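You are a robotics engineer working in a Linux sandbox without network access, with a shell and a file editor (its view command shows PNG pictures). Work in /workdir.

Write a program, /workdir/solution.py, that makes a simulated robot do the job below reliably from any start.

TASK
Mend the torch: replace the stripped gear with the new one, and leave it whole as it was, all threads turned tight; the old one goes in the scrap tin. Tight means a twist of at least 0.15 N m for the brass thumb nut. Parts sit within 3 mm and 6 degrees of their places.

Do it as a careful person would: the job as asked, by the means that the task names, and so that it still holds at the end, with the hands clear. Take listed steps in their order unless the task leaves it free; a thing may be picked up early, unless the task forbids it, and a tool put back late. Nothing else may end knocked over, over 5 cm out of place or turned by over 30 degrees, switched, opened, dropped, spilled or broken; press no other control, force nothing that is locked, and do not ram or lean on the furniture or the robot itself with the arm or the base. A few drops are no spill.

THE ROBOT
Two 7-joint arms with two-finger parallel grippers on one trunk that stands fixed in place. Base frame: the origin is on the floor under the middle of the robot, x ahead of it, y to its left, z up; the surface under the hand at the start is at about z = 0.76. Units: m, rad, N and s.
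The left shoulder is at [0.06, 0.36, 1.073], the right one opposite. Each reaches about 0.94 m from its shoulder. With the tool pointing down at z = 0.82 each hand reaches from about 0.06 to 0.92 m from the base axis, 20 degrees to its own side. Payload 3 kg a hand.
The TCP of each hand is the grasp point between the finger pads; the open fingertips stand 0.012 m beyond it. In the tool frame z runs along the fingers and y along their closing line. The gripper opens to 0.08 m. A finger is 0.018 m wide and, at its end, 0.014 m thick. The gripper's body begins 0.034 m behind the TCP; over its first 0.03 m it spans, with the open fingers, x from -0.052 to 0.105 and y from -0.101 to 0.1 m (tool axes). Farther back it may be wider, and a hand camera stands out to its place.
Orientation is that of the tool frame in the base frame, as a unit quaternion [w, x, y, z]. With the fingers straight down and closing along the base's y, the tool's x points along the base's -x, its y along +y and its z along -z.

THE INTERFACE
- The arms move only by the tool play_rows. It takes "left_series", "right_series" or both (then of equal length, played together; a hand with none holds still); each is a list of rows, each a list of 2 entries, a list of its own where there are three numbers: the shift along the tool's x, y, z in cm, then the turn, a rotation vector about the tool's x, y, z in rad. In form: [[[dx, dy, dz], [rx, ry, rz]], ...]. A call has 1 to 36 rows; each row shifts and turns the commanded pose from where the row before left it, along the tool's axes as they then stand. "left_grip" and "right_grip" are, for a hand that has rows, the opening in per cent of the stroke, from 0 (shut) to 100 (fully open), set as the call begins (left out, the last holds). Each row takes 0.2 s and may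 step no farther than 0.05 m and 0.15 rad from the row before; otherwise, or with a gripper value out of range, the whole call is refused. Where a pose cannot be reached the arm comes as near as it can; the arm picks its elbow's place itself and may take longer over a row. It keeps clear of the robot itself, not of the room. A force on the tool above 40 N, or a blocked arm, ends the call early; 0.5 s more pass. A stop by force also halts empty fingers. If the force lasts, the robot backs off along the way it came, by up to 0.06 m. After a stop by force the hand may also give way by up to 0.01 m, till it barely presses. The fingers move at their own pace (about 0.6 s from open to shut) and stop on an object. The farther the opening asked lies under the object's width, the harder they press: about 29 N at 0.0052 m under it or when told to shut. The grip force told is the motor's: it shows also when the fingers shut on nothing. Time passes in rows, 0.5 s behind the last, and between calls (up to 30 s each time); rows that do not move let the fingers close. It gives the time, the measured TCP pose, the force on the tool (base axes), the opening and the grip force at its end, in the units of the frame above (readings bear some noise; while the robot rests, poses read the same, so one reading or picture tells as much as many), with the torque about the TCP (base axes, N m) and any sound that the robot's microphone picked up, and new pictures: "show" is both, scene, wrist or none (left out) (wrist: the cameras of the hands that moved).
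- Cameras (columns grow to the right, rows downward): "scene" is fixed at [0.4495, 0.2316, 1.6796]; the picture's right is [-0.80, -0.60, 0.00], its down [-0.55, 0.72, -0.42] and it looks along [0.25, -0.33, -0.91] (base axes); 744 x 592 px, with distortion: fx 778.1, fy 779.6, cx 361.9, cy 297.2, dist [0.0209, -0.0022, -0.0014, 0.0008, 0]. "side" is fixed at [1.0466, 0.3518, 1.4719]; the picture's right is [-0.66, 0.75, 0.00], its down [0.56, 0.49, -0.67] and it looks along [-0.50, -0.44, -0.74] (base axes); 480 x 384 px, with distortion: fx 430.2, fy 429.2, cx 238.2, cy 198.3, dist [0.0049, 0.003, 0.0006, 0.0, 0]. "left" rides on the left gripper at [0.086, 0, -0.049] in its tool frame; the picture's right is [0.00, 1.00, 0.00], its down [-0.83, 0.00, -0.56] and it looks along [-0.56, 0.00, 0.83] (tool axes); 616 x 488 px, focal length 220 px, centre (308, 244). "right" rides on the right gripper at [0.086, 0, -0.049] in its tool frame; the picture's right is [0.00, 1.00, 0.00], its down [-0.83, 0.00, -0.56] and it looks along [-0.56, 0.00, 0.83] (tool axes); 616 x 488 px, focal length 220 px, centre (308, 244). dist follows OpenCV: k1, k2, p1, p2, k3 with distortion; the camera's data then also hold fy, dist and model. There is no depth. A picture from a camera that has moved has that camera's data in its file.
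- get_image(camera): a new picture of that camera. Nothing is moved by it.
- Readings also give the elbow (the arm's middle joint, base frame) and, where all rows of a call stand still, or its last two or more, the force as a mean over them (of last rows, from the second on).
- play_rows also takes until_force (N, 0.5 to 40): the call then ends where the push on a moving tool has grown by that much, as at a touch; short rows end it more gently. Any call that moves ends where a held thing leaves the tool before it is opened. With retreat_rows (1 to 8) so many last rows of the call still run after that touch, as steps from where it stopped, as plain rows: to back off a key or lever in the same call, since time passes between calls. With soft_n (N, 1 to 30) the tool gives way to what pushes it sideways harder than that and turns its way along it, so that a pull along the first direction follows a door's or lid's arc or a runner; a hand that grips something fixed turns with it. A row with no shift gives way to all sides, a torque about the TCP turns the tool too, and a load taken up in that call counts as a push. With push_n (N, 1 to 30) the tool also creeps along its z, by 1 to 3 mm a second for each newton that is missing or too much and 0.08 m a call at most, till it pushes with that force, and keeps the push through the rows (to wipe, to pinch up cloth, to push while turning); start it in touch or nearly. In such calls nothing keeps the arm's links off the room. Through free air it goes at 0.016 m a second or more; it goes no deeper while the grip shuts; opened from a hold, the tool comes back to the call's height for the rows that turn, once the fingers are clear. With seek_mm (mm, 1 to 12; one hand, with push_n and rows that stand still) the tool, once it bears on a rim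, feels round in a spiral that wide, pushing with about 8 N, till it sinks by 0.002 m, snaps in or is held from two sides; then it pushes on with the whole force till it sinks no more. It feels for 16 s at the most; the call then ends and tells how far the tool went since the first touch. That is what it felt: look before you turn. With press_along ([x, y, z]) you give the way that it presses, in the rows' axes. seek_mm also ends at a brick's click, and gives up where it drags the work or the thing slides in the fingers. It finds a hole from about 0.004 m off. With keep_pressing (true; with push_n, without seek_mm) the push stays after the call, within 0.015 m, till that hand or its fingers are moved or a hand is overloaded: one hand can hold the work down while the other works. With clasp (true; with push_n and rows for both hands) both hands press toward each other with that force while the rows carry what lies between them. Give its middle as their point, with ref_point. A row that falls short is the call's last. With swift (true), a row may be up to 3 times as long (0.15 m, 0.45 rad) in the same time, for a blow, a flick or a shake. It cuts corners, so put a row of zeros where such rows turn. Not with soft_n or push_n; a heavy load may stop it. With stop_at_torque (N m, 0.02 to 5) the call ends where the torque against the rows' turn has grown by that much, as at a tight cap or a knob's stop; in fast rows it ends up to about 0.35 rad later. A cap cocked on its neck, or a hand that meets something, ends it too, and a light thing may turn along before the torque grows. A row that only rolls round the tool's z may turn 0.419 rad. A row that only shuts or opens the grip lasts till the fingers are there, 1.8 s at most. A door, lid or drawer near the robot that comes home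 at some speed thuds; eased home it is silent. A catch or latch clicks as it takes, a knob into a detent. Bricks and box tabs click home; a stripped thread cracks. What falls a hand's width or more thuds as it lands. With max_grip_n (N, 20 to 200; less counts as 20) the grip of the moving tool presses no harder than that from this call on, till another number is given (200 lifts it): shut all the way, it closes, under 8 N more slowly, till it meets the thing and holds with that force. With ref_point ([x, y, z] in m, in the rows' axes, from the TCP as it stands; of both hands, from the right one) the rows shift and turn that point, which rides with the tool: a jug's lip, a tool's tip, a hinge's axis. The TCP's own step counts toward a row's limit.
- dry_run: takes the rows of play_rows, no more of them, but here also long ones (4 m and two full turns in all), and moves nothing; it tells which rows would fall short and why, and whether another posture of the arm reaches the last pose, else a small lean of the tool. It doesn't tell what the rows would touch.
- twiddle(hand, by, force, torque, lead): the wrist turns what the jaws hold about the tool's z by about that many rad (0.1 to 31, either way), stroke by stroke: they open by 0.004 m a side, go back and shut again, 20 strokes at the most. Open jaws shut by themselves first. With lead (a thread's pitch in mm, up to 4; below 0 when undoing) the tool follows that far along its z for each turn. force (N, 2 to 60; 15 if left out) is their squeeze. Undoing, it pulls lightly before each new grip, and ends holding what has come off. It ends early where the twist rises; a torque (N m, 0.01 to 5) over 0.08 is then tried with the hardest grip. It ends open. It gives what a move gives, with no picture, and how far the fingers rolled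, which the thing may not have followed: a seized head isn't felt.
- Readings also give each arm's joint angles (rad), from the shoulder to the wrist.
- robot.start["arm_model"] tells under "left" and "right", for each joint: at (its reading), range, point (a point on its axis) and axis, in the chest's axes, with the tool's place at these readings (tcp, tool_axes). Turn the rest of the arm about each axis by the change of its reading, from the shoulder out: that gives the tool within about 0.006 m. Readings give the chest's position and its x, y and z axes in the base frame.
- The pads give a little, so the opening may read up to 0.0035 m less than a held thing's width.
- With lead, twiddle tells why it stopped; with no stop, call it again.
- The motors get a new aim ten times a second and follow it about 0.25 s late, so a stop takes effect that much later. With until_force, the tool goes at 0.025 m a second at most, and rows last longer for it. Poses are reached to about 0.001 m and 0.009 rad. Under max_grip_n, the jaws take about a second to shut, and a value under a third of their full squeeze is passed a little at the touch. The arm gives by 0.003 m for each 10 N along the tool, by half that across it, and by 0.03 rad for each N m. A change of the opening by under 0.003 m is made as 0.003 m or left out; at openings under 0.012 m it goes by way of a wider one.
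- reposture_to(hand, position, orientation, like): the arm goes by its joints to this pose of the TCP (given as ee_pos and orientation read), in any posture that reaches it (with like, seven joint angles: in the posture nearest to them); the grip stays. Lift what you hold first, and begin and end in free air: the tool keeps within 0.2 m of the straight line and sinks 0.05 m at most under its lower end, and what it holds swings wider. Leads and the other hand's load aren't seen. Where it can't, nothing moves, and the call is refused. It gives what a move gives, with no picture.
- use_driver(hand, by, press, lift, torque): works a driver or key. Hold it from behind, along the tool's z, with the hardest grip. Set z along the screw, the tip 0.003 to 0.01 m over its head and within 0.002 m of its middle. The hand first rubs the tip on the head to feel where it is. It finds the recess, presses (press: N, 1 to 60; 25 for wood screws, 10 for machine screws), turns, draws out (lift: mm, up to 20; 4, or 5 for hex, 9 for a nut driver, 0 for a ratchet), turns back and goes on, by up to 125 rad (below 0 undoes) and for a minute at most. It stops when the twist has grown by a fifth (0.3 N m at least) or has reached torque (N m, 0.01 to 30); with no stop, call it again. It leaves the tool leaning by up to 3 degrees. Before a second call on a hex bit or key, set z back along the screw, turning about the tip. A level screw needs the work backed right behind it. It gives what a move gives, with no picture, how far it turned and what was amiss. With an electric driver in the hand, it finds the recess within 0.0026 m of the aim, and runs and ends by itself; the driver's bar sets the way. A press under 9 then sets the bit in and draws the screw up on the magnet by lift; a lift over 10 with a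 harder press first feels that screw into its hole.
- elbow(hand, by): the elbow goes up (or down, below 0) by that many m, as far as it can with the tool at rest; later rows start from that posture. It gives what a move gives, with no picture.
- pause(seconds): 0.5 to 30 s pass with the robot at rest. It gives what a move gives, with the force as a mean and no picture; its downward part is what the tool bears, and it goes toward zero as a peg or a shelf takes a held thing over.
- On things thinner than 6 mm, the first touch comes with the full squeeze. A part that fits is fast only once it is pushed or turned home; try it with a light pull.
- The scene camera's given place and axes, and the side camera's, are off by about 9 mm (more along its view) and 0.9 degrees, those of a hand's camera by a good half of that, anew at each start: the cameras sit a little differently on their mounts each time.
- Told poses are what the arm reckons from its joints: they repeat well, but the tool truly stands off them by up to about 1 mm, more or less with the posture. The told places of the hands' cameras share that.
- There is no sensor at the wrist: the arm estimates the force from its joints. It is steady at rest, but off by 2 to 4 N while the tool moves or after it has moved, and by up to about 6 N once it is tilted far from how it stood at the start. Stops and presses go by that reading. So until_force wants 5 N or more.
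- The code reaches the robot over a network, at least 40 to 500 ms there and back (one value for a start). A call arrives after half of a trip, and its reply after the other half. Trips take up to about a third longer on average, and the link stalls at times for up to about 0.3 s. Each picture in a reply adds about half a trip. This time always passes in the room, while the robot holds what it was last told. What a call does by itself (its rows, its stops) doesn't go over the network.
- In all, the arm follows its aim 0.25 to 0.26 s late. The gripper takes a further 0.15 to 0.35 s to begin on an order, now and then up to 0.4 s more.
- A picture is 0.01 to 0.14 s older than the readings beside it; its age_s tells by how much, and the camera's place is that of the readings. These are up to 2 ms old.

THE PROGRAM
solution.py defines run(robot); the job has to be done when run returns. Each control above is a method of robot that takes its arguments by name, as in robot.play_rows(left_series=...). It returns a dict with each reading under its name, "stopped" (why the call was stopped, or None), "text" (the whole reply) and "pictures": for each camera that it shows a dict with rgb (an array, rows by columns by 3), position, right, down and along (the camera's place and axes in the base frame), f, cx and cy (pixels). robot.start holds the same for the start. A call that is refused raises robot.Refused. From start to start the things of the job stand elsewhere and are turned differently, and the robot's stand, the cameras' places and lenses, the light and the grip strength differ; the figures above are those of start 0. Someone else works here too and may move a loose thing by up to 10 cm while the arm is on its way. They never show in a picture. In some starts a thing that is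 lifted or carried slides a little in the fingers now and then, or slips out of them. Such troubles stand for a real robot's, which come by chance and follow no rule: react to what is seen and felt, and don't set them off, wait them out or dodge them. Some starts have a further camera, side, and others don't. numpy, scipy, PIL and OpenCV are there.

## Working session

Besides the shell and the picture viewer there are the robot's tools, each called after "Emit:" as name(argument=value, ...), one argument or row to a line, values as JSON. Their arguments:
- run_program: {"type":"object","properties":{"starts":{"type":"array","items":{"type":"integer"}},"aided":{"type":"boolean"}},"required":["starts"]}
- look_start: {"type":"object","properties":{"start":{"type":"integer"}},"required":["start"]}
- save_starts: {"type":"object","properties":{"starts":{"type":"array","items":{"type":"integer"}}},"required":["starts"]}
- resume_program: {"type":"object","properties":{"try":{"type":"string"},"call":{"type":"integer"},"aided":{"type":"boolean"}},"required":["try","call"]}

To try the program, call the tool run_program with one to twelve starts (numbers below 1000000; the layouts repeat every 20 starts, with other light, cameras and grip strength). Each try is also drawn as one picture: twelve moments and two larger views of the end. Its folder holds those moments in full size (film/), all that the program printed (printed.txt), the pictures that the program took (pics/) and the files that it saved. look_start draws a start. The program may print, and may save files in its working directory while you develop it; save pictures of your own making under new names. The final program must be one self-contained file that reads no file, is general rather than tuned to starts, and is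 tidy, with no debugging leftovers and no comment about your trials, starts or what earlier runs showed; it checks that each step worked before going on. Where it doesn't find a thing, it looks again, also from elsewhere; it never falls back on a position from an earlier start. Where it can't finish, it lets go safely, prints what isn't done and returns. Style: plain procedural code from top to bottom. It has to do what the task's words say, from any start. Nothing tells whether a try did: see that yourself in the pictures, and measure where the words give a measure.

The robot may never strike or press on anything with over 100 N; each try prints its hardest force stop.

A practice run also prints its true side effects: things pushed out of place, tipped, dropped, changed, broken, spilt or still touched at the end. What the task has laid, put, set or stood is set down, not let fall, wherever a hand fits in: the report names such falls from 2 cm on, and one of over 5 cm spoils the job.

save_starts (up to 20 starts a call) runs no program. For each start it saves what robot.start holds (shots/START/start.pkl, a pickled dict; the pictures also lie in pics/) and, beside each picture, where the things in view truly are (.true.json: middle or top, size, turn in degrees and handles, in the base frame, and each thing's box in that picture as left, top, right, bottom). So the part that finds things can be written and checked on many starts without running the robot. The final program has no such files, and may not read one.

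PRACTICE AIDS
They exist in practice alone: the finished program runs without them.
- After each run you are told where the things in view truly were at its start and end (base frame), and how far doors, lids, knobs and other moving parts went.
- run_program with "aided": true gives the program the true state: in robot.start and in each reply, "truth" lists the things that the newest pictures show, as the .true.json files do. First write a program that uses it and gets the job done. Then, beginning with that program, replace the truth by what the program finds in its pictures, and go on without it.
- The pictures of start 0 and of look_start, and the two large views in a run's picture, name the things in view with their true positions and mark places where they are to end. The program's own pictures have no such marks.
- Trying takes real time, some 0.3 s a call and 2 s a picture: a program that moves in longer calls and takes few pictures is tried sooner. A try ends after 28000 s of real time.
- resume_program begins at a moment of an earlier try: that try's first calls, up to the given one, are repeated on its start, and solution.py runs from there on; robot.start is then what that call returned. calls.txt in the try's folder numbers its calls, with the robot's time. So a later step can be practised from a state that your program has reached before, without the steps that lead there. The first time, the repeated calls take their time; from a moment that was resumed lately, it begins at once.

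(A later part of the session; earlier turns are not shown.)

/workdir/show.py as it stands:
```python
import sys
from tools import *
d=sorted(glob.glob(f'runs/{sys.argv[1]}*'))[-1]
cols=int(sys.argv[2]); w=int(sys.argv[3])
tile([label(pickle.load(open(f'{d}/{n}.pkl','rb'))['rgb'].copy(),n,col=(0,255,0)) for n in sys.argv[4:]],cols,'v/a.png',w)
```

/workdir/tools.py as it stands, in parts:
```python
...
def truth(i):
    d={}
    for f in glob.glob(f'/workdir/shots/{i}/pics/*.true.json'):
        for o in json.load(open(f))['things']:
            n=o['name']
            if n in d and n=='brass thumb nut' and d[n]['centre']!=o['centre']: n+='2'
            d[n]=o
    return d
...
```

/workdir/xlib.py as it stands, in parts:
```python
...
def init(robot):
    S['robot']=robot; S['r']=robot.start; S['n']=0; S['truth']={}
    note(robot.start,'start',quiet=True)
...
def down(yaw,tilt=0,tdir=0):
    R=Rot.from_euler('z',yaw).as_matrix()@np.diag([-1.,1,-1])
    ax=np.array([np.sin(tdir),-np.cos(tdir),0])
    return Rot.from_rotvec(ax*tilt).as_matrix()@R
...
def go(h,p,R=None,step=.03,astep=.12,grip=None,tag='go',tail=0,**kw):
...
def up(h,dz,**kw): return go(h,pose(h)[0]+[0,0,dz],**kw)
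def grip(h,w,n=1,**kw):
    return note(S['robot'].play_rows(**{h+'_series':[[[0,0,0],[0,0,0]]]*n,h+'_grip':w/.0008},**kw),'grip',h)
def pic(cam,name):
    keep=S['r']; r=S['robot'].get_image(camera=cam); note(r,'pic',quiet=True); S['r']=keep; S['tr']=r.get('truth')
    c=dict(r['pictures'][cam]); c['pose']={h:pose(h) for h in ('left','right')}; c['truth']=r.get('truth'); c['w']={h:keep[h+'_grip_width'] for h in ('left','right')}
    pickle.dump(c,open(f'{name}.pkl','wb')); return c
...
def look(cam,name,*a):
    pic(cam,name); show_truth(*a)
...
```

```bash
cd /workdir && python show.py 008 3 616 a0 a3 b0 c0 c3 d0 e0 e3 e5 && ls runs/008_start14 && cat runs/008_start14/printed.txt | cut -c1-230 | tail -120
```

```text
a0.pkl
a1.pkl
a2.pkl
a3.pkl
a4.pkl
a5.pkl
a6.pkl
a7.pkl
b0.pkl
b1.pkl
b2.pkl
b3.pkl
b4.pkl
b5.pkl
c0.pkl
c1.pkl
c2.pkl
c3.pkl
c4.pkl
c5.pkl
c6.pkl
c7.pkl
calls.txt
d0.pkl
d1.pkl
d2.pkl
d3.pkl
d4.pkl
d5.pkl
e0.pkl
e1.pkl
e2.pkl
e3.pkl
e4.pkl
e5.pkl
e6.pkl
e7.pkl
film
film.png
pics
printed.txt
solution.py
tmp.pkl
[482.8] go left p=[0.7861 0.1609 0.8693] yaw=-82.9 z=[-0.0032  0.0055] F=[-0.8, -0.2, -1.0] T=[-0.19, -0.01, 0.03] w=0.0397 g=0.0 stop=None []
[486.1] go left p=[0.7753 0.2594 0.869 ] yaw=0.2 z=[ 0.006 -0.004] F=[-1.3, -0.8, -0.3] T=[0.05, -0.27, -0.14] w=0.0316 g=0.0 stop=None []
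[487.1] go left p=[0.7747 0.2557 0.856 ] yaw=6.9 z=[-0.0018 -0.0041] F=[-0.9, 0.3, 2.3] T=[0.13, 0.02, -0.03] w=0.0316 g=0.1 stop=None []
[488.3] go left p=[0.8182 0.26   0.8548] yaw=6.7 z=[-0.0043  0.0058] F=[-1.6, -0.3, 0.5] T=[0.0, -0.07, -0.17] w=0.0316 g=0.1 stop=None []
[490.6] go left p=[0.8013 0.2884 0.8545] yaw=52.3 z=[0.0018 0.0009] F=[-0.6, 0.2, 1.4] T=[0.03, -0.15, -0.12] w=0.0316 g=0.1 stop=None []
[492.8] go left p=[0.7687 0.3003 0.8555] yaw=96.9 z=[0.0028 0.0002] F=[0.7, 1.6, 0.7] T=[-0.13, 0.15, 0.04] w=0.0316 g=0.0 stop=None []
[494.1] go left p=[0.7737 0.2549 0.854 ] yaw=96.6 z=[0.0042 0.0017] F=[-1.8, 0.3, -0.2] T=[-0.01, -0.29, -0.14] w=0.0316 g=0.0 stop=None []
[499.0] go left p=[0.8085 0.2288 0.8543] yaw=-37.7 z=[-0.0051 -0.0025] F=[-0.6, 0.1, 0.9] T=[-0.08, -0.21, -0.05] w=0.0316 g=0.1 stop=None []
[501.2] go left p=[0.7803 0.2104 0.8559] yaw=-83.0 z=[0. 0.] F=[-1.8, 0.6, 0.7] T=[-0.15, -0.18, -0.01] w=0.0316 g=0.1 stop=None []
[502.5] go left p=[0.7738 0.2543 0.8546] yaw=-82.9 z=[ 0.0002 -0.0028] F=[-0.2, -0.4, 0.2] T=[-0.14, 0.02, -0.15] w=0.0316 g=0.2 stop=None []
[506.1] go left p=[0.7739 0.2639 0.8498] yaw=7.0 z=[ 0.0002 -0.004 ] F=[-0.2, 1.2, 0.4] T=[-0.35, 0.1, 0.04] w=0.0316 g=0.2 stop=None []
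[507.1] go left p=[0.7735 0.2635 0.82  ] yaw=6.8 z=[ 0.0002 -0.004 ] F=[-0.9, 0.2, -0.7] T=[-0.02, 0.0, -0.22] w=0.0316 g=0.0 stop=None []
[508.9] go left p=[0.7737 0.2627 0.8114] yaw=6.8 z=[ 0.0002 -0.004 ] F=[-0.3, 0.5, 0.2] T=[-0.24, -0.04, -0.23] w=0.0316 g=0.0 stop=stopped in row 5 (left hand): the force on the tool changed by as much as was asked; the commanded
[509.8] go left p=[0.7734 0.2627 0.8126] yaw=6.8 z=[ 0.0002 -0.004 ] F=[-0.6, 0.7, 0.4] T=[-0.27, -0.05, -0.24] w=0.0316 g=0.1 stop=None []
[511.6] grip left p=[0.7735 0.2628 0.8126] yaw=6.8 z=[-0.0001  0.002 ] F=[-1.6, -0.3, 0.8] T=[-0.13, -0.21, -0.24] w=0.0211 g=17.0 stop=None []
[513.6] go left p=[0.7738 0.2628 0.8327] yaw=6.8 z=[-0.0001  0.002 ] F=[-1.5, 0.6, 1.3] T=[-0.11, -0.17, -0.05] w=0.0211 g=17.0 stop=None []
     torch body [0.773, 0.265, 0.792] [0.239, 0.072, 0.064] yaw -83.0 tilt 0 [0.76, 0.824]
     blue gear bridge [0.773, 0.262, 0.818] [0.038, 0.064, 0.015] yaw -83.0 tilt 1 [0.811, 0.826]
[514.9] go left p=[0.7738 0.2631 0.8624] yaw=6.8 z=[-0.0001  0.002 ] F=[-1.8, 1.2, 0.8] T=[-0.23, -0.17, -0.08] w=0.0211 g=17.6 stop=None []
[516.9] go left p=[0.7995 0.4595 0.8605] yaw=0.2 z=[ 0.006 -0.006] F=[-2.3, 0.4, 0.7] T=[-0.13, -0.09, -0.12] w=0.0211 g=17.1 stop=None []
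[518.3] go left p=[0.799  0.4606 0.7893] yaw=-0.1 z=[ 0.002 -0.004] F=[-0.1, 0.4, -0.4] T=[-0.01, 0.03, -0.01] w=0.0211 g=17.6 stop=None []
[519.9] go left p=[0.7993 0.4605 0.7818] yaw=-0.1 z=[ 0.002 -0.004] F=[-1.1, -0.2, 1.9] T=[0.0, -0.03, -0.02] w=0.0211 g=17.4 stop=stopped in row 5 (left hand): the force on the tool changed by as much as was asked; the commanded 
     blue gear bridge [0.799, 0.46, 0.768] [0.038, 0.064, 0.015] yaw -90.0 tilt 0 [0.76, 0.775]
[521.2] grip left p=[0.7994 0.4605 0.7817] yaw=-0.1 z=[-0.    -0.004] F=[-1.0, -0.2, 1.6] T=[0.02, -0.02, -0.02] w=0.0321 g=0.0 stop=None []
[522.2] go left p=[0.7992 0.4607 0.8108] yaw=-0.1 z=[-0.    -0.004] F=[-0.8, 0.0, 0.8] T=[-0.07, 0.04, -0.07] w=0.0321 g=0.0 stop=None []
     blue gear bridge [0.799, 0.46, 0.767] [0.038, 0.064, 0.015] yaw -90.0 tilt 0 [0.76, 0.775]
[523.7] go left p=[0.7992 0.46   0.871 ] yaw=-0.1 z=[-0.    -0.004] F=[-0.2, 1.0, 2.0] T=[-0.03, 0.05, -0.05] w=0.0321 g=0.1 stop=None []
[525.9] go left p=[0.7773 0.2401 0.8707] yaw=0.0 z=[ 0.002 -0.002] F=[-0.2, 0.1, 0.2] T=[-0.17, 0.02, 0.09] w=0.0321 g=0.1 stop=None []
[527.0] go left p=[0.7745 0.255  0.8547] yaw=7.1 z=[ 0.0002 -0.004 ] F=[-0.2, 0.4, -0.2] T=[0.05, -0.13, -0.11] w=0.0321 g=0.1 stop=None []
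[528.2] go left p=[0.82   0.2611 0.8559] yaw=6.9 z=[-0.0005  0.008 ] F=[-1.6, 0.6, 1.4] T=[-0.35, -0.11, -0.1] w=0.0321 g=0.0 stop=None []
[530.4] go left p=[0.8001 0.2872 0.8539] yaw=52.3 z=[-0.0036 -0.0062] F=[-2.1, 0.4, 1.4] T=[-0.07, -0.19, -0.18] w=0.0321 g=0.0 stop=None []
[532.7] go left p=[0.7692 0.3002 0.8559] yaw=96.9 z=[ 0.0071 -0.001 ] F=[-0.7, 0.0, -0.2] T=[0.3, -0.08, -0.15] w=0.0321 g=0.0 stop=None []
[533.9] go left p=[0.774  0.2551 0.8539] yaw=96.8 z=[-0.0056 -0.0003] F=[-1.7, 0.8, 0.9] T=[-0.06, -0.07, -0.12] w=0.0321 g=0.0 stop=None []
[538.8] go left p=[0.808  0.2299 0.8569] yaw=-37.8 z=[0.0006 0.0019] F=[-0.3, 0.7, 0.2] T=[-0.1, 0.06, -0.13] w=0.0321 g=0.0 stop=None []
[541.0] go left p=[0.78   0.2094 0.8547] yaw=-83.4 z=[0.0012 0.0043] F=[-0.8, -0.1, -0.2] T=[0.15, -0.04, 0.1] w=0.0321 g=0.1 stop=None []
[542.3] go left p=[0.7736 0.2548 0.8545] yaw=-82.7 z=[ 0.003  -0.0026] F=[-1.6, -0.7, 0.7] T=[0.09, -0.12, -0.06] w=0.0321 g=0.1 stop=None []
     torch body [0.773, 0.265, 0.792] [0.239, 0.072, 0.064] yaw -83.0 tilt 0 [0.76, 0.824]
     small white gear [0.772, 0.276, 0.781] [0.014, 0.014, 0.018] yaw -83.0 tilt 0 [0.772, 0.79]
     new gear [0.813, 0.1, 0.769] [0.036, 0.036, 0.018] yaw -51.0 tilt 0 [0.76, 0.778]
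     blue gear bridge [0.799, 0.46, 0.767] [0.038, 0.064, 0.015] yaw -90.0 tilt 0 [0.76, 0.775]
     torch cover [0.72, 0.045, 0.786] [0.185, 0.072, 0.052] yaw -90.0 tilt 0 [0.76, 0.812]
     brass thumb nut [0.7, 0.449, 0.767] [0.025, 0.024, 0.014] yaw -144.0 tilt 0 [0.76, 0.774]
     brass thumb nut [0.7, 0.399, 0.767] [0.025, 0.024, 0.014] yaw -85.0 tilt 0 [0.76, 0.774]
     torch crank [0.705, 0.019, 0.826] [0.051, 0.02, 0.032] yaw 177.0 tilt 0 [0.81, 0.842]
     stripped gear [0.775, 0.248, 0.781] [0.036, 0.036, 0.018] yaw -83.0 tilt 0 [0.772, 0.79]
[543.8] go left p=[0.776  0.2482 0.8296] yaw=-83.1 z=[-0.0042 -0.0017] F=[0.0, 0.4, 1.4] T=[-0.01, 0.08, -0.1] w=0.0281 g=0.0 stop=None []
[544.9] go left p=[0.7751 0.2465 0.8051] yaw=-83.1 z=[-0.0013 -0.0015] F=[-0.2, -0.2, 1.9] T=[0.12, 0.03, 0.0] w=0.0251 g=0.2 stop=None []
[547.3] go left p=[0.7765 0.2469 0.791 ] yaw=-83.1 z=[-0.0028 -0.0002] F=[-1.4, -0.9, 0.3] T=[-0.02, -0.16, -0.06] w=0.0251 g=0.2 stop=stopped in row 7 (left hand): the force on the tool changed by as much as was asked; the comman
[548.1] go left p=[0.7764 0.247  0.792 ] yaw=-83.1 z=[-0.0042 -0.0017] F=[-0.1, 0.1, 0.6] T=[-0.02, 0.0, -0.04] w=0.0251 g=0.0 stop=None []
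[550.4] grip left p=[0.7763 0.2469 0.7919] yaw=-83.1 z=[-0.0042 -0.0017] F=[-0.3, 0.1, 0.1] T=[0.0, -0.02, -0.04] w=0.0119 g=16.5 stop=None []
[552.4] go left p=[0.776  0.2472 0.8115] yaw=-83.1 z=[-0.0042 -0.0017] F=[0.5, 0.4, -0.9] T=[-0.13, 0.06, -0.05] w=0.0119 g=16.7 stop=None []
     torch body [0.774, 0.266, 0.792] [0.239, 0.072, 0.064] yaw -83.0 tilt 0 [0.76, 0.824]
     small white gear [0.773, 0.276, 0.781] [0.014, 0.014, 0.018] yaw -83.0 tilt 0 [0.772, 0.79]
     new gear [0.813, 0.1, 0.769] [0.036, 0.036, 0.018] yaw -51.0 tilt 0 [0.76, 0.778]
     blue gear bridge [0.799, 0.46, 0.767] [0.038, 0.064, 0.015] yaw -90.0 tilt 0 [0.76, 0.775]
     stripped gear [0.776, 0.248, 0.801] [0.036, 0.036, 0.018] yaw -84.0 tilt 0 [0.792, 0.81]
[553.7] go left p=[0.7761 0.2469 0.8617] yaw=-83.1 z=[-0.0042 -0.0017] F=[-0.2, 0.9, 0.4] T=[-0.16, -0.02, -0.11] w=0.0119 g=16.6 stop=None []
[557.2] go left p=[0.7998 0.5297 0.8707] yaw=-0.1 z=[0.    0.006] F=[-1.1, 0.7, 1.6] T=[-0.04, -0.01, -0.36] w=0.0119 g=17.0 stop=None []
[558.4] go left p=[0.8    0.5299 0.7955] yaw=-0.1 z=[0.    0.004] F=[-0.6, 0.2, 1.4] T=[0.08, -0.13, -0.1] w=0.0119 g=16.9 stop=None []
[560.7] go left p=[0.8004 0.5301 0.7798] yaw=-0.1 z=[0.    0.004] F=[-1.3, 0.6, 1.7] T=[-0.2, -0.11, -0.15] w=0.0119 g=17.0 stop=stopped in row 8 (left hand): the force on the tool changed by as much as was asked; the commanded po
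[561.7] grip left p=[0.8004 0.5301 0.7798] yaw=-0.1 z=[0.    0.004] F=[-1.2, 0.6, 1.5] T=[-0.21, -0.1, -0.15] w=0.0259 g=0.1 stop=None []
[562.8] go left p=[0.7995 0.5297 0.8091] yaw=-0.1 z=[-0.002  0.004] F=[-0.5, 1.2, -1.3] T=[-0.06, -0.08, -0.14] w=0.0259 g=0.0 stop=None []
     small white gear [0.773, 0.276, 0.781] [0.014, 0.014, 0.018] yaw -83.0 tilt 0 [0.772, 0.79]
     new gear [0.813, 0.1, 0.769] [0.036, 0.036, 0.018] yaw -51.0 tilt 0 [0.76, 0.778]
     blue gear bridge [0.799, 0.46, 0.767] [0.038, 0.064, 0.015] yaw -90.0 tilt 0 [0.76, 0.775]
     stripped gear [0.799, 0.53, 0.769] [0.036, 0.036, 0.018] yaw -1.0 tilt 0 [0.76, 0.778]
[564.0] go left p=[0.7993 0.5302 0.869 ] yaw=-0.1 z=[-0.002  0.004] F=[0.1, 0.9, 0.2] T=[-0.08, -0.02, -0.17] w=0.0259 g=0.1 stop=None []
[566.6] go left p=[0.7777 0.2405 0.871 ] yaw=-0.1 z=[0.    0.006] F=[-0.6, -0.4, 2.2] T=[0.1, -0.15, -0.12] w=0.0259 g=0.0 stop=None []
[567.7] go left p=[0.7742 0.2547 0.8553] yaw=7.0 z=[ 0.0004 -0.006 ] F=[0.6, 0.7, 1.8] T=[-0.06, 0.04, -0.08] w=0.0259 g=0.1 stop=None []
[569.3] go left p=[0.8198 0.2612 0.8549] yaw=7.5 z=[-0.0004  0.006 ] F=[-0.9, -0.1, 0.6] T=[0.07, -0.07, -0.01] w=0.0259 g=0.1 stop=None []
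[571.5] go left p=[0.8009 0.2884 0.8552] yaw=51.7 z=[ 0.0026 -0.0054] F=[-1.1, 0.4, 1.9] T=[-0.08, 0.03, -0.04] w=0.0259 g=0.2 stop=None []
[573.8] go left p=[0.7691 0.2996 0.8549] yaw=97.2 z=[0.0028 0.0002] F=[-0.8, 1.7, -0.2] T=[-0.15, 0.01, 0.07] w=0.0259 g=0.0 stop=None []
[575.0] go left p=[0.7741 0.2554 0.8551] yaw=97.0 z=[0.004  0.0045] F=[0.2, 0.7, 1.5] T=[-0.03, 0.04, 0.1] w=0.0259 g=0.1 stop=None []
[579.9] go left p=[0.8072 0.2284 0.8542] yaw=-38.2 z=[-0.0102 -0.0049] F=[0.0, 0.9, -0.8] T=[-0.09, 0.06, -0.07] w=0.0259 g=0.0 stop=None []
[582.1] go left p=[0.7803 0.2107 0.8553] yaw=-83.1 z=[-0.0002  0.0028] F=[-1.8, 1.1, 0.8] T=[-0.08, 0.0, -0.01] w=0.0259 g=0.1 stop=None []
[583.4] go left p=[0.7743 0.2556 0.8555] yaw=-83.0 z=[0. 0.] F=[0.1, -0.8, 1.2] T=[0.4, -0.05, -0.13] w=0.0259 g=0.1 stop=None []
     torch body [0.774, 0.266, 0.792] [0.239, 0.072, 0.064] yaw -83.0 tilt 0 [0.76, 0.824]
     small white gear [0.773, 0.276, 0.781] [0.014, 0.014, 0.018] yaw -83.0 tilt 0 [0.772, 0.79]
     new gear [0.813, 0.1, 0.769] [0.036, 0.036, 0.018] yaw -51.0 tilt 0 [0.76, 0.778]
     blue gear bridge [0.799, 0.46, 0.767] [0.038, 0.064, 0.015] yaw -90.0 tilt 0 [0.76, 0.775]
     torch cover [0.72, 0.045, 0.786] [0.185, 0.072, 0.052] yaw -90.0 tilt 0 [0.76, 0.812]
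     brass thumb nut [0.7, 0.449, 0.767] [0.025, 0.024, 0.014] yaw -144.0 tilt 0 [0.76, 0.774]
     brass thumb nut [0.7, 0.399, 0.767] [0.025, 0.024, 0.014] yaw -85.0 tilt 0 [0.76, 0.774]
     torch crank [0.705, 0.019, 0.826] [0.051, 0.02, 0.032] yaw 177.0 tilt 0 [0.81, 0.842]
     stripped gear [0.799, 0.53, 0.769] [0.036, 0.036, 0.018] yaw -1.0 tilt 0 [0.76, 0.778]
```

View /workdir/v/a.png

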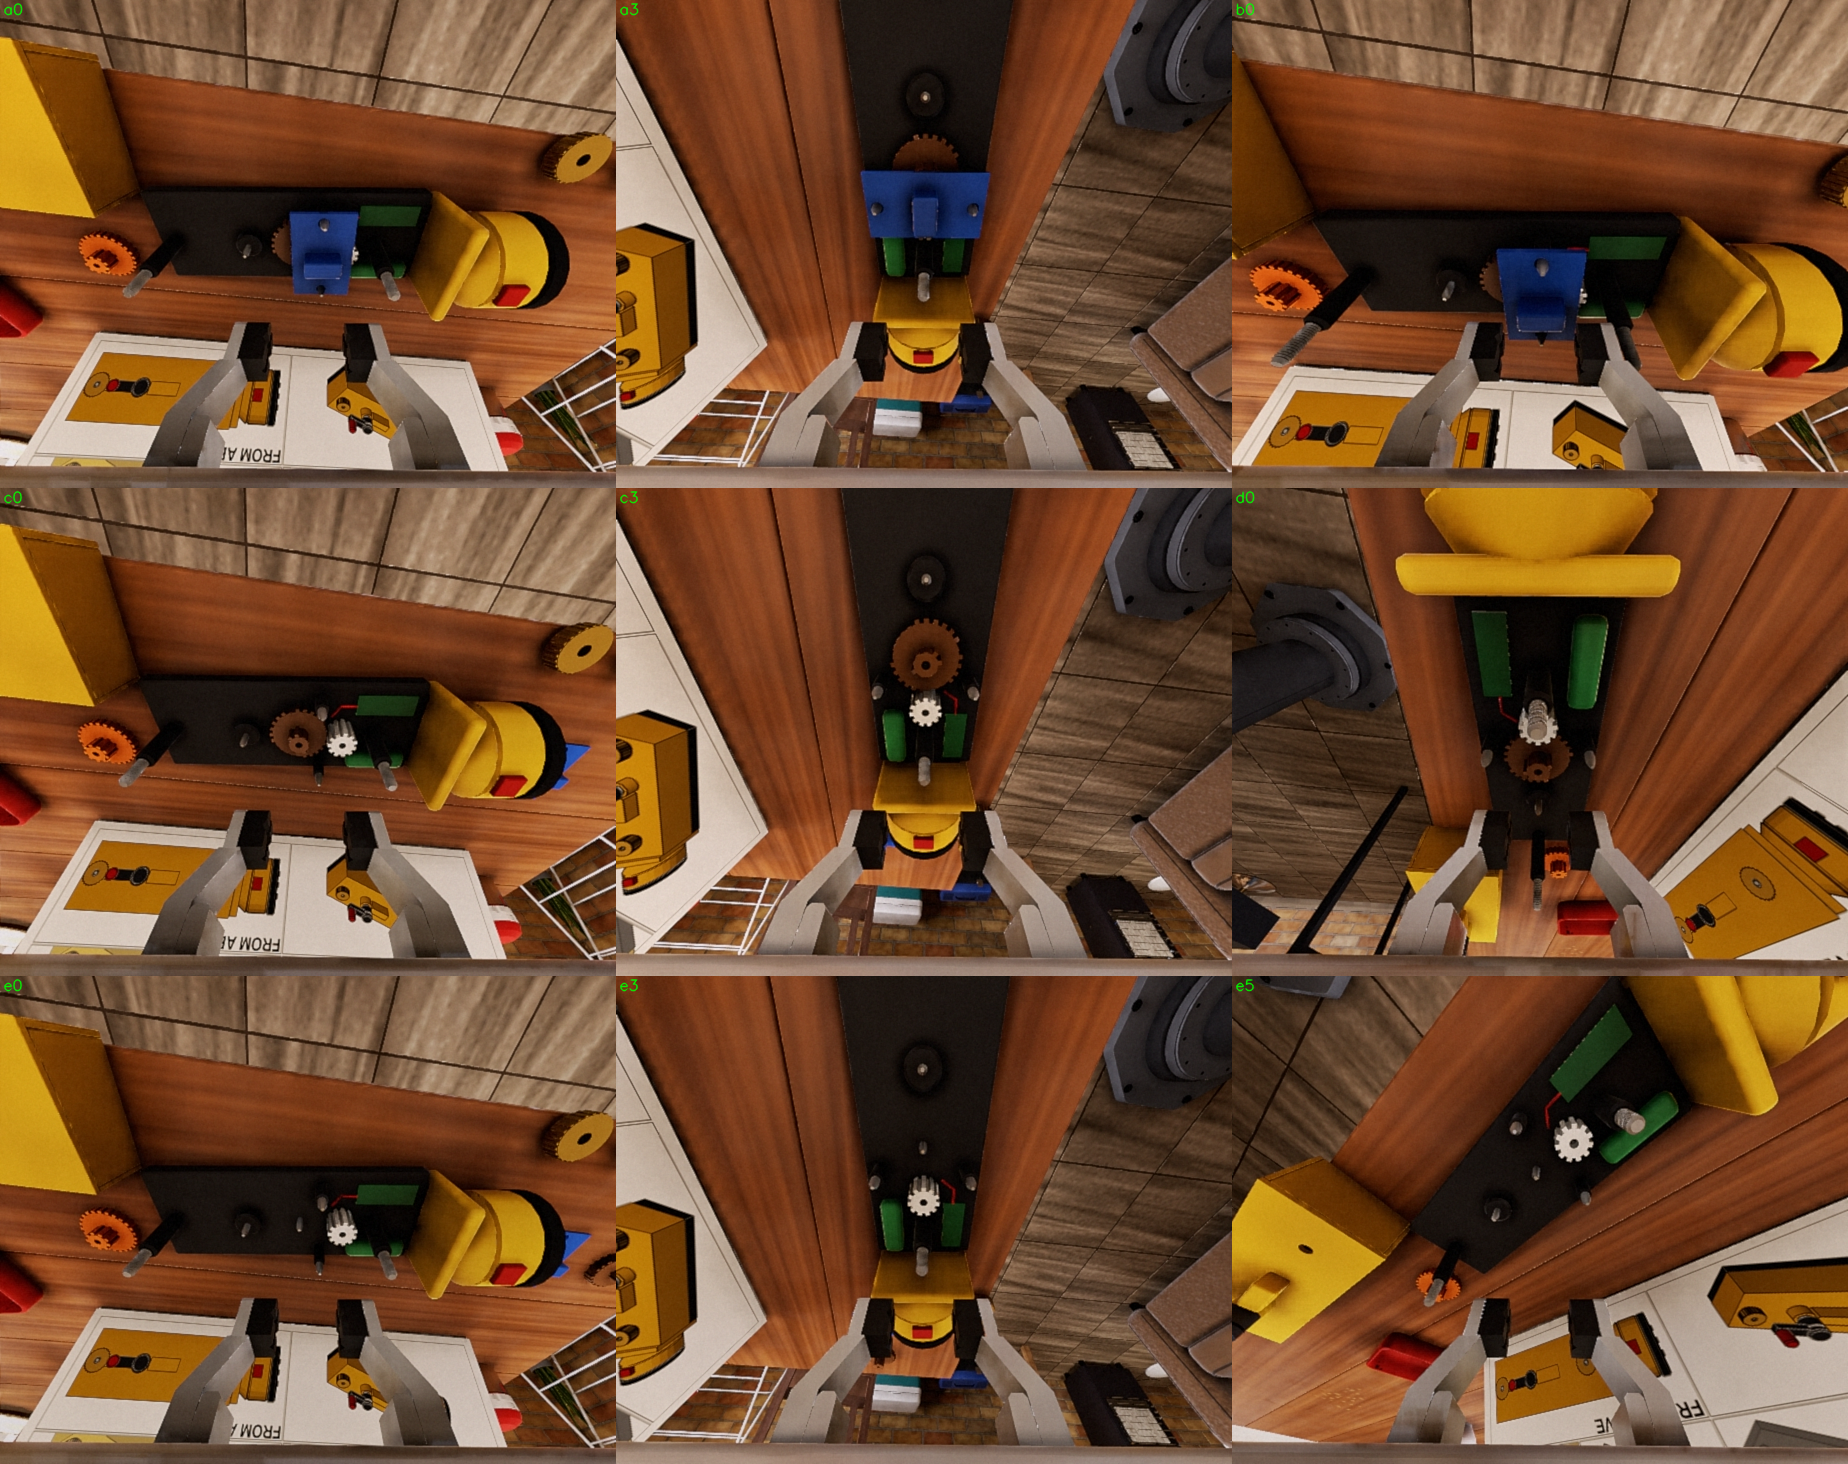

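View /workdir/start0/pics/000_scene.png

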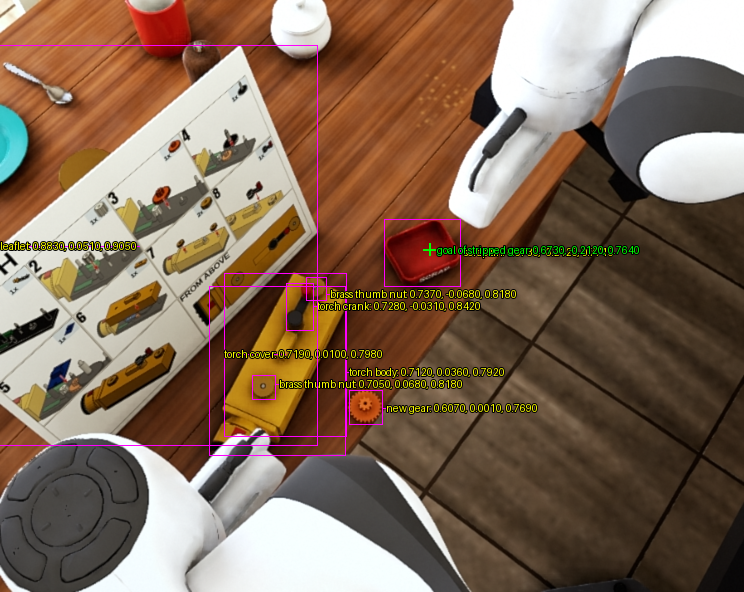

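```bash
cd /workdir && cat runs/006_start14/solution.py | sed -n '/^def run/,$p' | head -60; echo ------; cat runs/007_start14/solution.py | sed -n '/^def run/,$p'; echo; cut -c1-200 runs/006_start14/printed.txt | tail -22; cut -c1-200 runs/007_start14/printed.txt | head -24; python -c "
from tools import *
t=truth(14)
for k,v in t.items(): print(k,v.get('centre'),v.get('size'),v.get('yaw'))"
```

```text
def run(robot):
    init(robot); h='left'
    up(h,.03); go(h,[.70,.45,.89],down(0)); go(h,[.70,.45,.785]); go(h,[.70,.45,.765],step=.004,until_force=6)
    grip(h,.04); up(h,.12)
    go(h,[.76,.2,.9]); T,a=cov(h)
    go(h,T(.08,0,.88),down(a+np.pi/2)); go(h,T(.08,0,.826),step=.01)
    for k in range(6):
        r=tw(h,by=-30,force=30,lead=-1); look(h,f'a{k}','nut','body')
        if r['left_grasp_force']>3: break
    up(h,.06); go(h,[.70,.40,.89],down(0)); go(h,[.70,.40,.785]); go(h,[.70,.40,.765],step=.004,until_force=6)
    grip(h,.03); up(h,.12); look(h,'b0','nut','body')
    go(h,[.76,.25,.9]); T,a=cov(h)
    go(h,T(-.004,0,.88),down(a)); look(h,'b1','cover')
    go(h,T(-.004,0,.826),step=.01,until_force=8); grip(h,0,max_grip_n=40); look(h,'b2','cover')
    for k in range(4):
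        up(h,.015,step=.003); look(h,f'c{k}'); pic('side',f's{k}')
    up(h,.04); look('scene','d0'); pic('side','d1')
------
def run(robot):
    init(robot); h='left'
    go(h,[.72,.05,.93],down(-np.pi/2)); go(h,[.72,.05,.83]); go(h,[.72,.05,.80],step=.004,until_force=6)
    grip(h,.03); up(h,.08); look(h,'p0','cover','crank','black')
    go(h,[.75,.25,.9],down(0),grip=.08); T,a=bod(h)
    go(h,T(-.02,0.05,.86),down(a+np.pi/2)); look(h,'a0')
    go(h,T(-.02,0.0,.85),down(a+np.pi/2)); pic(h,'a1')
    go(h,T(-.02,0.0,.87),down(a+np.pi),grip=.04); go(h,T(-.02,0.0,.84),down(a+np.pi)); pic(h,'a2')
    go(h,T(-.06,0.0,.85),down(a+np.pi)); pic(h,'a3')
    go(h,T(.0,0.0,.87),down(a)); go(h,T(.03,0.0,.85),down(a)); pic(h,'a4');  go(h,T(.08,0.0,.85),down(a)); pic(h,'a5')

     new gear [0.813, 0.1, 0.769] [0.036, 0.036, 0.018] yaw -51.0 tilt 0 [0.76, 0.778]
     blue gear bridge [0.773, 0.263, 0.798] [0.038, 0.064, 0.015] yaw -83.0 tilt 0 [0.791, 0.806]
     torch cover [0.775, 0.241, 0.843] [0.185, 0.072, 0.052] yaw -83.0 tilt 0 [0.817, 0.869]
     brass thumb nut [0.7, 0.449, 0.767] [0.025, 0.024, 0.014] yaw -144.0 tilt 0 [0.76, 0.774]
     brass thumb nut [0.7, 0.399, 0.767] [0.025, 0.024, 0.014] yaw -89.0 tilt 0 [0.76, 0.774]
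     torch crank [0.763, 0.213, 0.883] [0.051, 0.02, 0.032] yaw -175.0 tilt 0 [0.867, 0.899]
[451.3] go left p=[0.7752 0.2447 0.8864] yaw=-82.9 z=[ 0.0015 -0.0013] F=[-0.9, 0.1, -2.6] T=[-0.02, -0.01, -0.21] w=0.0135 g=36.2 stop=None []
     torch body [0.773, 0.267, 0.792] [0.239, 0.072, 0.064] yaw -83.0 tilt 0 [0.76, 0.824]
     new gear [0.813, 0.1, 0.769] [0.036, 0.036, 0.018] yaw -51.0 tilt 0 [0.76, 0.778]
     blue gear bridge [0.773, 0.263, 0.798] [0.038, 0.064, 0.015] yaw -83.0 tilt 0 [0.791, 0.806]
     torch cover [0.776, 0.241, 0.858] [0.185, 0.072, 0.052] yaw -83.0 tilt 0 [0.832, 0.884]
     brass thumb nut [0.7, 0.449, 0.767] [0.025, 0.024, 0.014] yaw -144.0 tilt 0 [0.76, 0.774]
     brass thumb nut [0.7, 0.399, 0.767] [0.025, 0.024, 0.014] yaw -89.0 tilt 0 [0.76, 0.774]
     torch crank [0.764, 0.213, 0.898] [0.051, 0.02, 0.032] yaw -175.0 tilt 0 [0.882, 0.914]
[452.7] go left p=[0.7753 0.2451 0.9266] yaw=-82.9 z=[ 0.0015 -0.0013] F=[0.0, 1.1, -1.4] T=[0.04, 0.06, -0.06] w=0.0135 g=37.1 stop=None []
     torch body [0.773, 0.267, 0.792] [0.239, 0.072, 0.064] yaw -83.0 tilt 0 [0.76, 0.824]
     new gear [0.813, 0.1, 0.769] [0.036, 0.036, 0.018] yaw -51.0 tilt 0 [0.76, 0.778]
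     blue gear bridge [0.773, 0.263, 0.798] [0.038, 0.064, 0.015] yaw -83.0 tilt 0 [0.791, 0.806]
     torch cover [0.776, 0.241, 0.899] [0.185, 0.072, 0.052] yaw -83.0 tilt 0 [0.873, 0.925]
     brass thumb nut [0.7, 0.449, 0.767] [0.025, 0.024, 0.014] yaw -144.0 tilt 0 [0.76, 0.774]
     brass thumb nut [0.7, 0.399, 0.767] [0.025, 0.024, 0.014] yaw -89.0 tilt 0 [0.76, 0.774]
     torch crank [0.764, 0.213, 0.938] [0.051, 0.02, 0.032] yaw -175.0 tilt 0 [0.922, 0.954]
[455.1] go left p=[0.7207 0.0505 0.9305] yaw=-90.2 z=[0. 0.] F=[-1.6, 1.3, -1.4] T=[-0.23, -0.19, 0.05] w=0.0135 g=37.0 stop=None []
[456.5] go left p=[0.7192 0.0487 0.8302] yaw=-90.3 z=[ 0.0014 -0.0014] F=[0.4, 0.5, 0.3] T=[-0.05, 0.3, 0.1] w=0.0135 g=37.1 stop=None []
[458.4] go left p=[0.7202 0.0499 0.8143] yaw=-90.2 z=[-0.     -0.0028] F=[-2.2, 0.7, 1.7] T=[0.15, 0.06, 0.08] w=0.0135 g=37.0 stop=stopped in row 7 (left hand): the force on the tool changed by as mu
[459.5] grip left p=[0.7202 0.0499 0.8143] yaw=-90.2 z=[-0.     -0.0028] F=[-2.1, 0.5, 1.0] T=[-0.06, -0.05, 0.06] w=0.0305 g=0.0 stop=None []
[460.7] go left p=[0.7194 0.0496 0.8938] yaw=-90.2 z=[-0.     -0.0028] F=[-0.2, -0.7, 0.5] T=[0.06, -0.04, -0.08] w=0.0305 g=0.1 stop=None []
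     torch cover [0.72, 0.045, 0.786] [0.185, 0.072, 0.052] yaw -90.0 tilt 0 [0.76, 0.812]
     torch crank [0.705, 0.019, 0.826] [0.051, 0.02, 0.032] yaw 177.0 tilt 0 [0.81, 0.842]
[464.4] go left p=[0.7499 0.2497 0.901 ] yaw=0.3 z=[ 0.004 -0.004] F=[-1.7, 0.2, 0.1] T=[-0.19, -0.21, -0.13] w=0.0797 g=0.0 stop=None []
[466.0] go left p=[0.8226 0.2668 0.8586] yaw=6.8 z=[-0.0024  0.0059] F=[0.1, 1.2, 0.5] T=[-0.31, 0.1, -0.05] w=0.0797 g=0.1 stop=None []
     torch body [0.773, 0.267, 0.792] [0.239, 0.072, 0.064] yaw -83.0 tilt 0 [0.76, 0.824]
     small white gear [0.771, 0.277, 0.781] [0.014, 0.014, 0.018] yaw -83.0 tilt 0 [0.772, 0.79]
     new gear [0.813, 0.1, 0.769] [0.036, 0.036, 0.018] yaw -51.0 tilt 0 [0.76, 0.778]
     blue gear bridge [0.773, 0.263, 0.798] [0.038, 0.064, 0.015] yaw -83.0 tilt 0 [0.791, 0.806]
     torch cover [0.72, 0.045, 0.786] [0.185, 0.072, 0.052] yaw -90.0 tilt 0 [0.76, 0.812]
     brass thumb nut [0.7, 0.449, 0.767] [0.025, 0.024, 0.014] yaw -144.0 tilt 0 [0.76, 0.774]
     brass thumb nut [0.7, 0.399, 0.767] [0.025, 0.024, 0.014] yaw -85.0 tilt 0 [0.76, 0.774]
     torch crank [0.705, 0.019, 0.826] [0.051, 0.02, 0.032] yaw 177.0 tilt 0 [0.81, 0.842]
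     stripped gear [0.775, 0.25, 0.781] [0.036, 0.036, 0.018] yaw -84.0 tilt 0 [0.772, 0.79]
[467.2] go left p=[0.7746 0.2595 0.8512] yaw=6.8 z=[ 0.0042 -0.0038] F=[-0.4, 1.5, -0.2] T=[-0.07, 0.06, -0.03] w=0.0797 g=0.1 stop=None []
[470.9] go left p=[0.7737 0.2598 0.8692] yaw=97.3 z=[-0.0058  0.0025] F=[0.1, 1.1, 0.5] T=[-0.08, 0.19, -0.11] w=0.0397 g=0.2 stop=None []
[471.9] go left p=[0.7742 0.2606 0.8395] yaw=97.2 z=[-0.0058  0.0025] F=[-1.9, -0.3, 0.3] T=[0.09, -0.23, -0.07] w=0.0397 g=0.1 stop=None []
[473.2] go left p=[0.7686 0.3002 0.8507] yaw=96.6 z=[ 0.006  -0.0053] F=[-0.6, 1.6, 0.3] T=[-0.24, -0.06, -0.09] w=0.0397 g=0.0 stop=None []
[479.5] go left p=[0.7767 0.241  0.8695] yaw=-82.7 z=[-0.0004  0.0056] F=[0.0, 0.1, 1.3] T=[-0.06, 0.12, -0.09] w=0.0397 g=0.1 stop=None []
[480.5] go left p=[0.7795 0.2094 0.8505] yaw=-83.0 z=[-0.0012 -0.0043] F=[-1.8, 0.6, 0.2] T=[-0.08, -0.17, -0.25] w=0.0397 g=0.1 stop=None []
torch body [0.775, 0.265, 0.792] [0.239, 0.072, 0.064] -91.0
new gear [0.813, 0.1, 0.769] [0.036, 0.036, 0.018] -51.0
torch cover [0.775, 0.238, 0.798] [0.185, 0.072, 0.052] -91.0
brass thumb nut [0.776, 0.298, 0.818] [0.025, 0.024, 0.014] -91.0
brass thumb nut2 [0.774, 0.159, 0.818] [0.025, 0.024, 0.014] -91.0
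torch crank [0.775, 0.196, 0.842] [0.051, 0.02, 0.032] -91.0
scrap None [0.079, 0.064] 10.0
scrap tin [0.878, -0.039, 0.771] [0.085, 0.07, 0.022] 10.0
```

```bash
cd /workdir && cat > e.py <<'EOF'
def run(robot):
    init(robot); h='left'; a=np.radians(-83); ex=np.array([np.cos(a),np.sin(a),0]); ey=np.array([-ex[1],ex[0],0])
    import builtins; pr=builtins.print
    def q(*A,**k):
        builtins.print=lambda *a,**k:None
        r=go(h,*A,**k); builtins.print=pr; return r
    q([.78,.3,.88],down(0)); q([.80,.53,.88]); q([.8004,.5301,.80]); q([.8004,.5301,.782],step=.004); grip(h,0,max_grip_n=20)
    q([.80,.53,.88]); G=np.array([.7763,.2469,.794]); q(G+[0,0,.08],down(a)); q(G+[0,0,.03],step=.01)
    for k,off in enumerate([.003*ey,.002*ey,.001*ey,0*ey]):
        q(G+off+[0,0,.02],step=.005); go(h,G+off+[0,0,-.004],step=.003,until_force=6,tag=f'gear{k}'); look(h,f'g{k}','stripped','body')
        if k==1:
            grip(h,.025); look(h,'g1b','stripped','body'); grip(h,0)
    grip(h,.025); up(h,.08); look(h,'g5','stripped','body')
    q([.78,.3,.88],down(0),grip=.032); q([.80,.46,.88]); q([.7994,.4605,.80]); q([.7994,.4605,.783],step=.004); grip(h,0)
    q([.80,.46,.88]); B=np.array([.7737,.2622,.813]); q(B+[0,0,.06],down(a+np.pi/2)); q(B+[0,0,.03],step=.01)
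    for k,off in enumerate([.003*ey,.002*ex,.002*ey,0*ey]):
        q(B+off+[0,0,.02],step=.005); go(h,B+off+[0,0,-.004],step=.003,until_force=6,tag=f'br{k}'); look(h,f'h{k}','bridge','body')
    grip(h,.032); up(h,.08); look(h,'h5','bridge','body')
    q([.76,.2,.9],down(-np.pi/2)); q([.72,.05,.9]); q([.7202,.0499,.83]); q([.7202,.0499,.8143],step=.004); grip(h,0,max_grip_n=40)
    q([.72,.05,.93]); C=np.array([.7752,.2447,.826]); q(C+[0,0,.1],down(a)); q(C+[0,0,.06],step=.01); look(h,'i0','cover','body','crank','black')
    go(h,C+[0,0,-.004],step=.003,until_force=6,tag='cover'); look(h,'i1','cover','body','crank','black'); pic('side','i1s')
    grip(h,.03); up(h,.06); look(h,'i2','cover','body','crank','black')
EOF
cat xlib.py e.py > solution.py
```

```text
(no output)
```

Emit:
resume_program(
  try="008_start14",
  call=182,
  aided=true,
)

```text
start 14: the program ran to its end; ended at 676 s after 64 calls; force stops 0; side effects: none; picture: runs/010_start14/film.png
truly, at the start (base frame, m): torch body middle [0.775, 0.265, 0.792], turned -91.0 degrees; new gear middle [0.813, 0.1, 0.769], turned -51.0 degrees; torch cover middle [0.775, 0.238, 0.798], turned -91.0 degrees; brass thumb nut middle [0.776, 0.298, 0.818], turned -91.0 degrees; brass thumb nut middle [0.774, 0.159, 0.818], turned -91.0 degrees; torch crank middle [0.775, 0.196, 0.842], turned -91.0 degrees; scrap top [0.878, -0.039, 0.764], turned 10.0 degrees; scrap tin middle [0.878, -0.039, 0.771], turned 10.0 degrees
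truly, at the end (base frame, m): torch body middle [0.773, 0.266, 0.792], turned -84.0 degrees; small white gear middle [0.771, 0.277, 0.781], turned -84.0 degrees; new gear middle [0.813, 0.1, 0.769], turned -51.0 degrees; blue gear bridge middle [0.773, 0.263, 0.798], turned -83.0 degrees; torch cover middle [0.776, 0.239, 0.825], turned -84.0 degrees; brass thumb nut middle [0.7, 0.449, 0.767], turned -144.0 degrees; brass thumb nut middle [0.7, 0.399, 0.767], turned -85.0 degrees; torch crank middle [0.764, 0.205, 0.86], turned -180.0 degrees; stripped gear middle [0.888, 0.49, 0.769], turned -40.0 degrees; scrap top [0.878, -0.039, 0.764], turned 10.0 degrees; leaflet middle [0.993, 0.255, 0.905], turned -90.0 degrees; scrap tin middle [0.878, -0.039, 0.771], turned 10.0 degrees; dial middle [1.02, 0.52, 0.808], turned to 0.0 degrees (shut 0.0, open 355.0); kitchen timer middle [1.02, 0.52, 0.777], turned -110.0 degrees; butter dish lid middle [1.16, 0.37, 0.804], turned 100.0 degrees; butter dish middle [1.16, 0.37, 0.768], turned 100.0 degrees
truly, parts that move: dial turns from 0 (shut) to 355 (open) degrees: 0 at the start, 0 to 0 on the way, 0 at the end
e on the tool changed by as much as was asked; the commanded pose now lies on the row's line, as far along as the tool got"]
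     torch body [0.773, 0.265, 0.792] [0.239, 0.072, 0.064] yaw -84.0 tilt 0 [0.76, 0.824]
     blue gear bridge [0.773, 0.261, 0.798] [0.038, 0.064, 0.015] yaw -83.0 tilt 0 [0.791, 0.806]
[654.0] grip left p=[0.7735 0.2623 0.8128] yaw=7.0 z=[-0.0021  0.0019] F=[-2.0, 0.8, 0.8] T=[-0.09, -0.32, -0.01] w=0.0321 g=0.1 stop=None []
[655.3] go left p=[0.7735 0.2624 0.893 ] yaw=7.0 z=[-0.0021  0.0019] F=[1.1, 0.3, 1.6] T=[-0.18, 0.05, -0.12] w=0.0321 g=0.1 stop=None []
     torch body [0.773, 0.266, 0.792] [0.239, 0.072, 0.064] yaw -84.0 tilt 0 [0.76, 0.824]
     blue gear bridge [0.773, 0.263, 0.798] [0.038, 0.064, 0.015] yaw -83.0 tilt 0 [0.791, 0.806]
[665.4] grip left p=[0.7202 0.0497 0.8139] yaw=-90.0 z=[0.0042 0.0014] F=[-1.7, 0.7, 2.4] T=[0.25, -0.13, 0.04] w=0.0135 g=36.5 stop=None []
     torch body [0.773, 0.266, 0.792] [0.239, 0.072, 0.064] yaw -84.0 tilt 0 [0.76, 0.824]
     torch cover [0.776, 0.24, 0.858] [0.185, 0.072, 0.052] yaw -83.0 tilt 0 [0.831, 0.884]
     torch crank [0.764, 0.213, 0.898] [0.051, 0.02, 0.032] yaw -176.0 tilt 0 [0.882, 0.914]
[673.2] cover left p=[0.7758 0.2448 0.8662] yaw=-83.4 z=[0.007  0.0018] F=[-1.7, 1.9, -0.3] T=[-0.15, -0.23, -0.17] w=0.0135 g=36.3 stop=stopped in row 10 (left hand): the force on the tool changed by as much as was asked; the commanded pose now lies on the row's line, as far along as the tool got ["stopped in row 10 (left hand): the force on the tool changed by as much as was asked; the commanded pose now lies on the row's line, as far along as the tool got"]
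     torch body [0.773, 0.266, 0.792] [0.239, 0.072, 0.064] yaw -84.0 tilt 0 [0.76, 0.824]
     torch cover [0.776, 0.241, 0.838] [0.185, 0.072, 0.052] yaw -83.0 tilt 1 [0.81, 0.867]
     torch crank [0.764, 0.212, 0.878] [0.051, 0.02, 0.032] yaw -176.0 tilt 1 [0.861, 0.894]
[674.7] grip left p=[0.7759 0.2446 0.8665] yaw=-83.4 z=[0.0083 0.0033] F=[0.0, 1.3, 0.8] T=[-0.17, -0.11, -0.13] w=0.0305 g=0.0 stop=None []
[675.9] go left p=[0.7761 0.2451 0.9268] yaw=-83.3 z=[0.0028 0.0002] F=[-1.0, 0.9, 0.2] T=[-0.13, -0.24, -0.17] w=0.0305 g=0.1 stop=None []
     torch body [0.773, 0.266, 0.792] [0.239, 0.072, 0.064] yaw -84.0 tilt 0 [0.76, 0.824]
     torch cover [0.776, 0.239, 0.825] [0.185, 0.072, 0.052] yaw -84.0 tilt 10 [0.784, 0.865]
     torch crank [0.764, 0.205, 0.86] [0.051, 0.02, 0.032] yaw -180.0 tilt 10 [0.842, 0.878]
```

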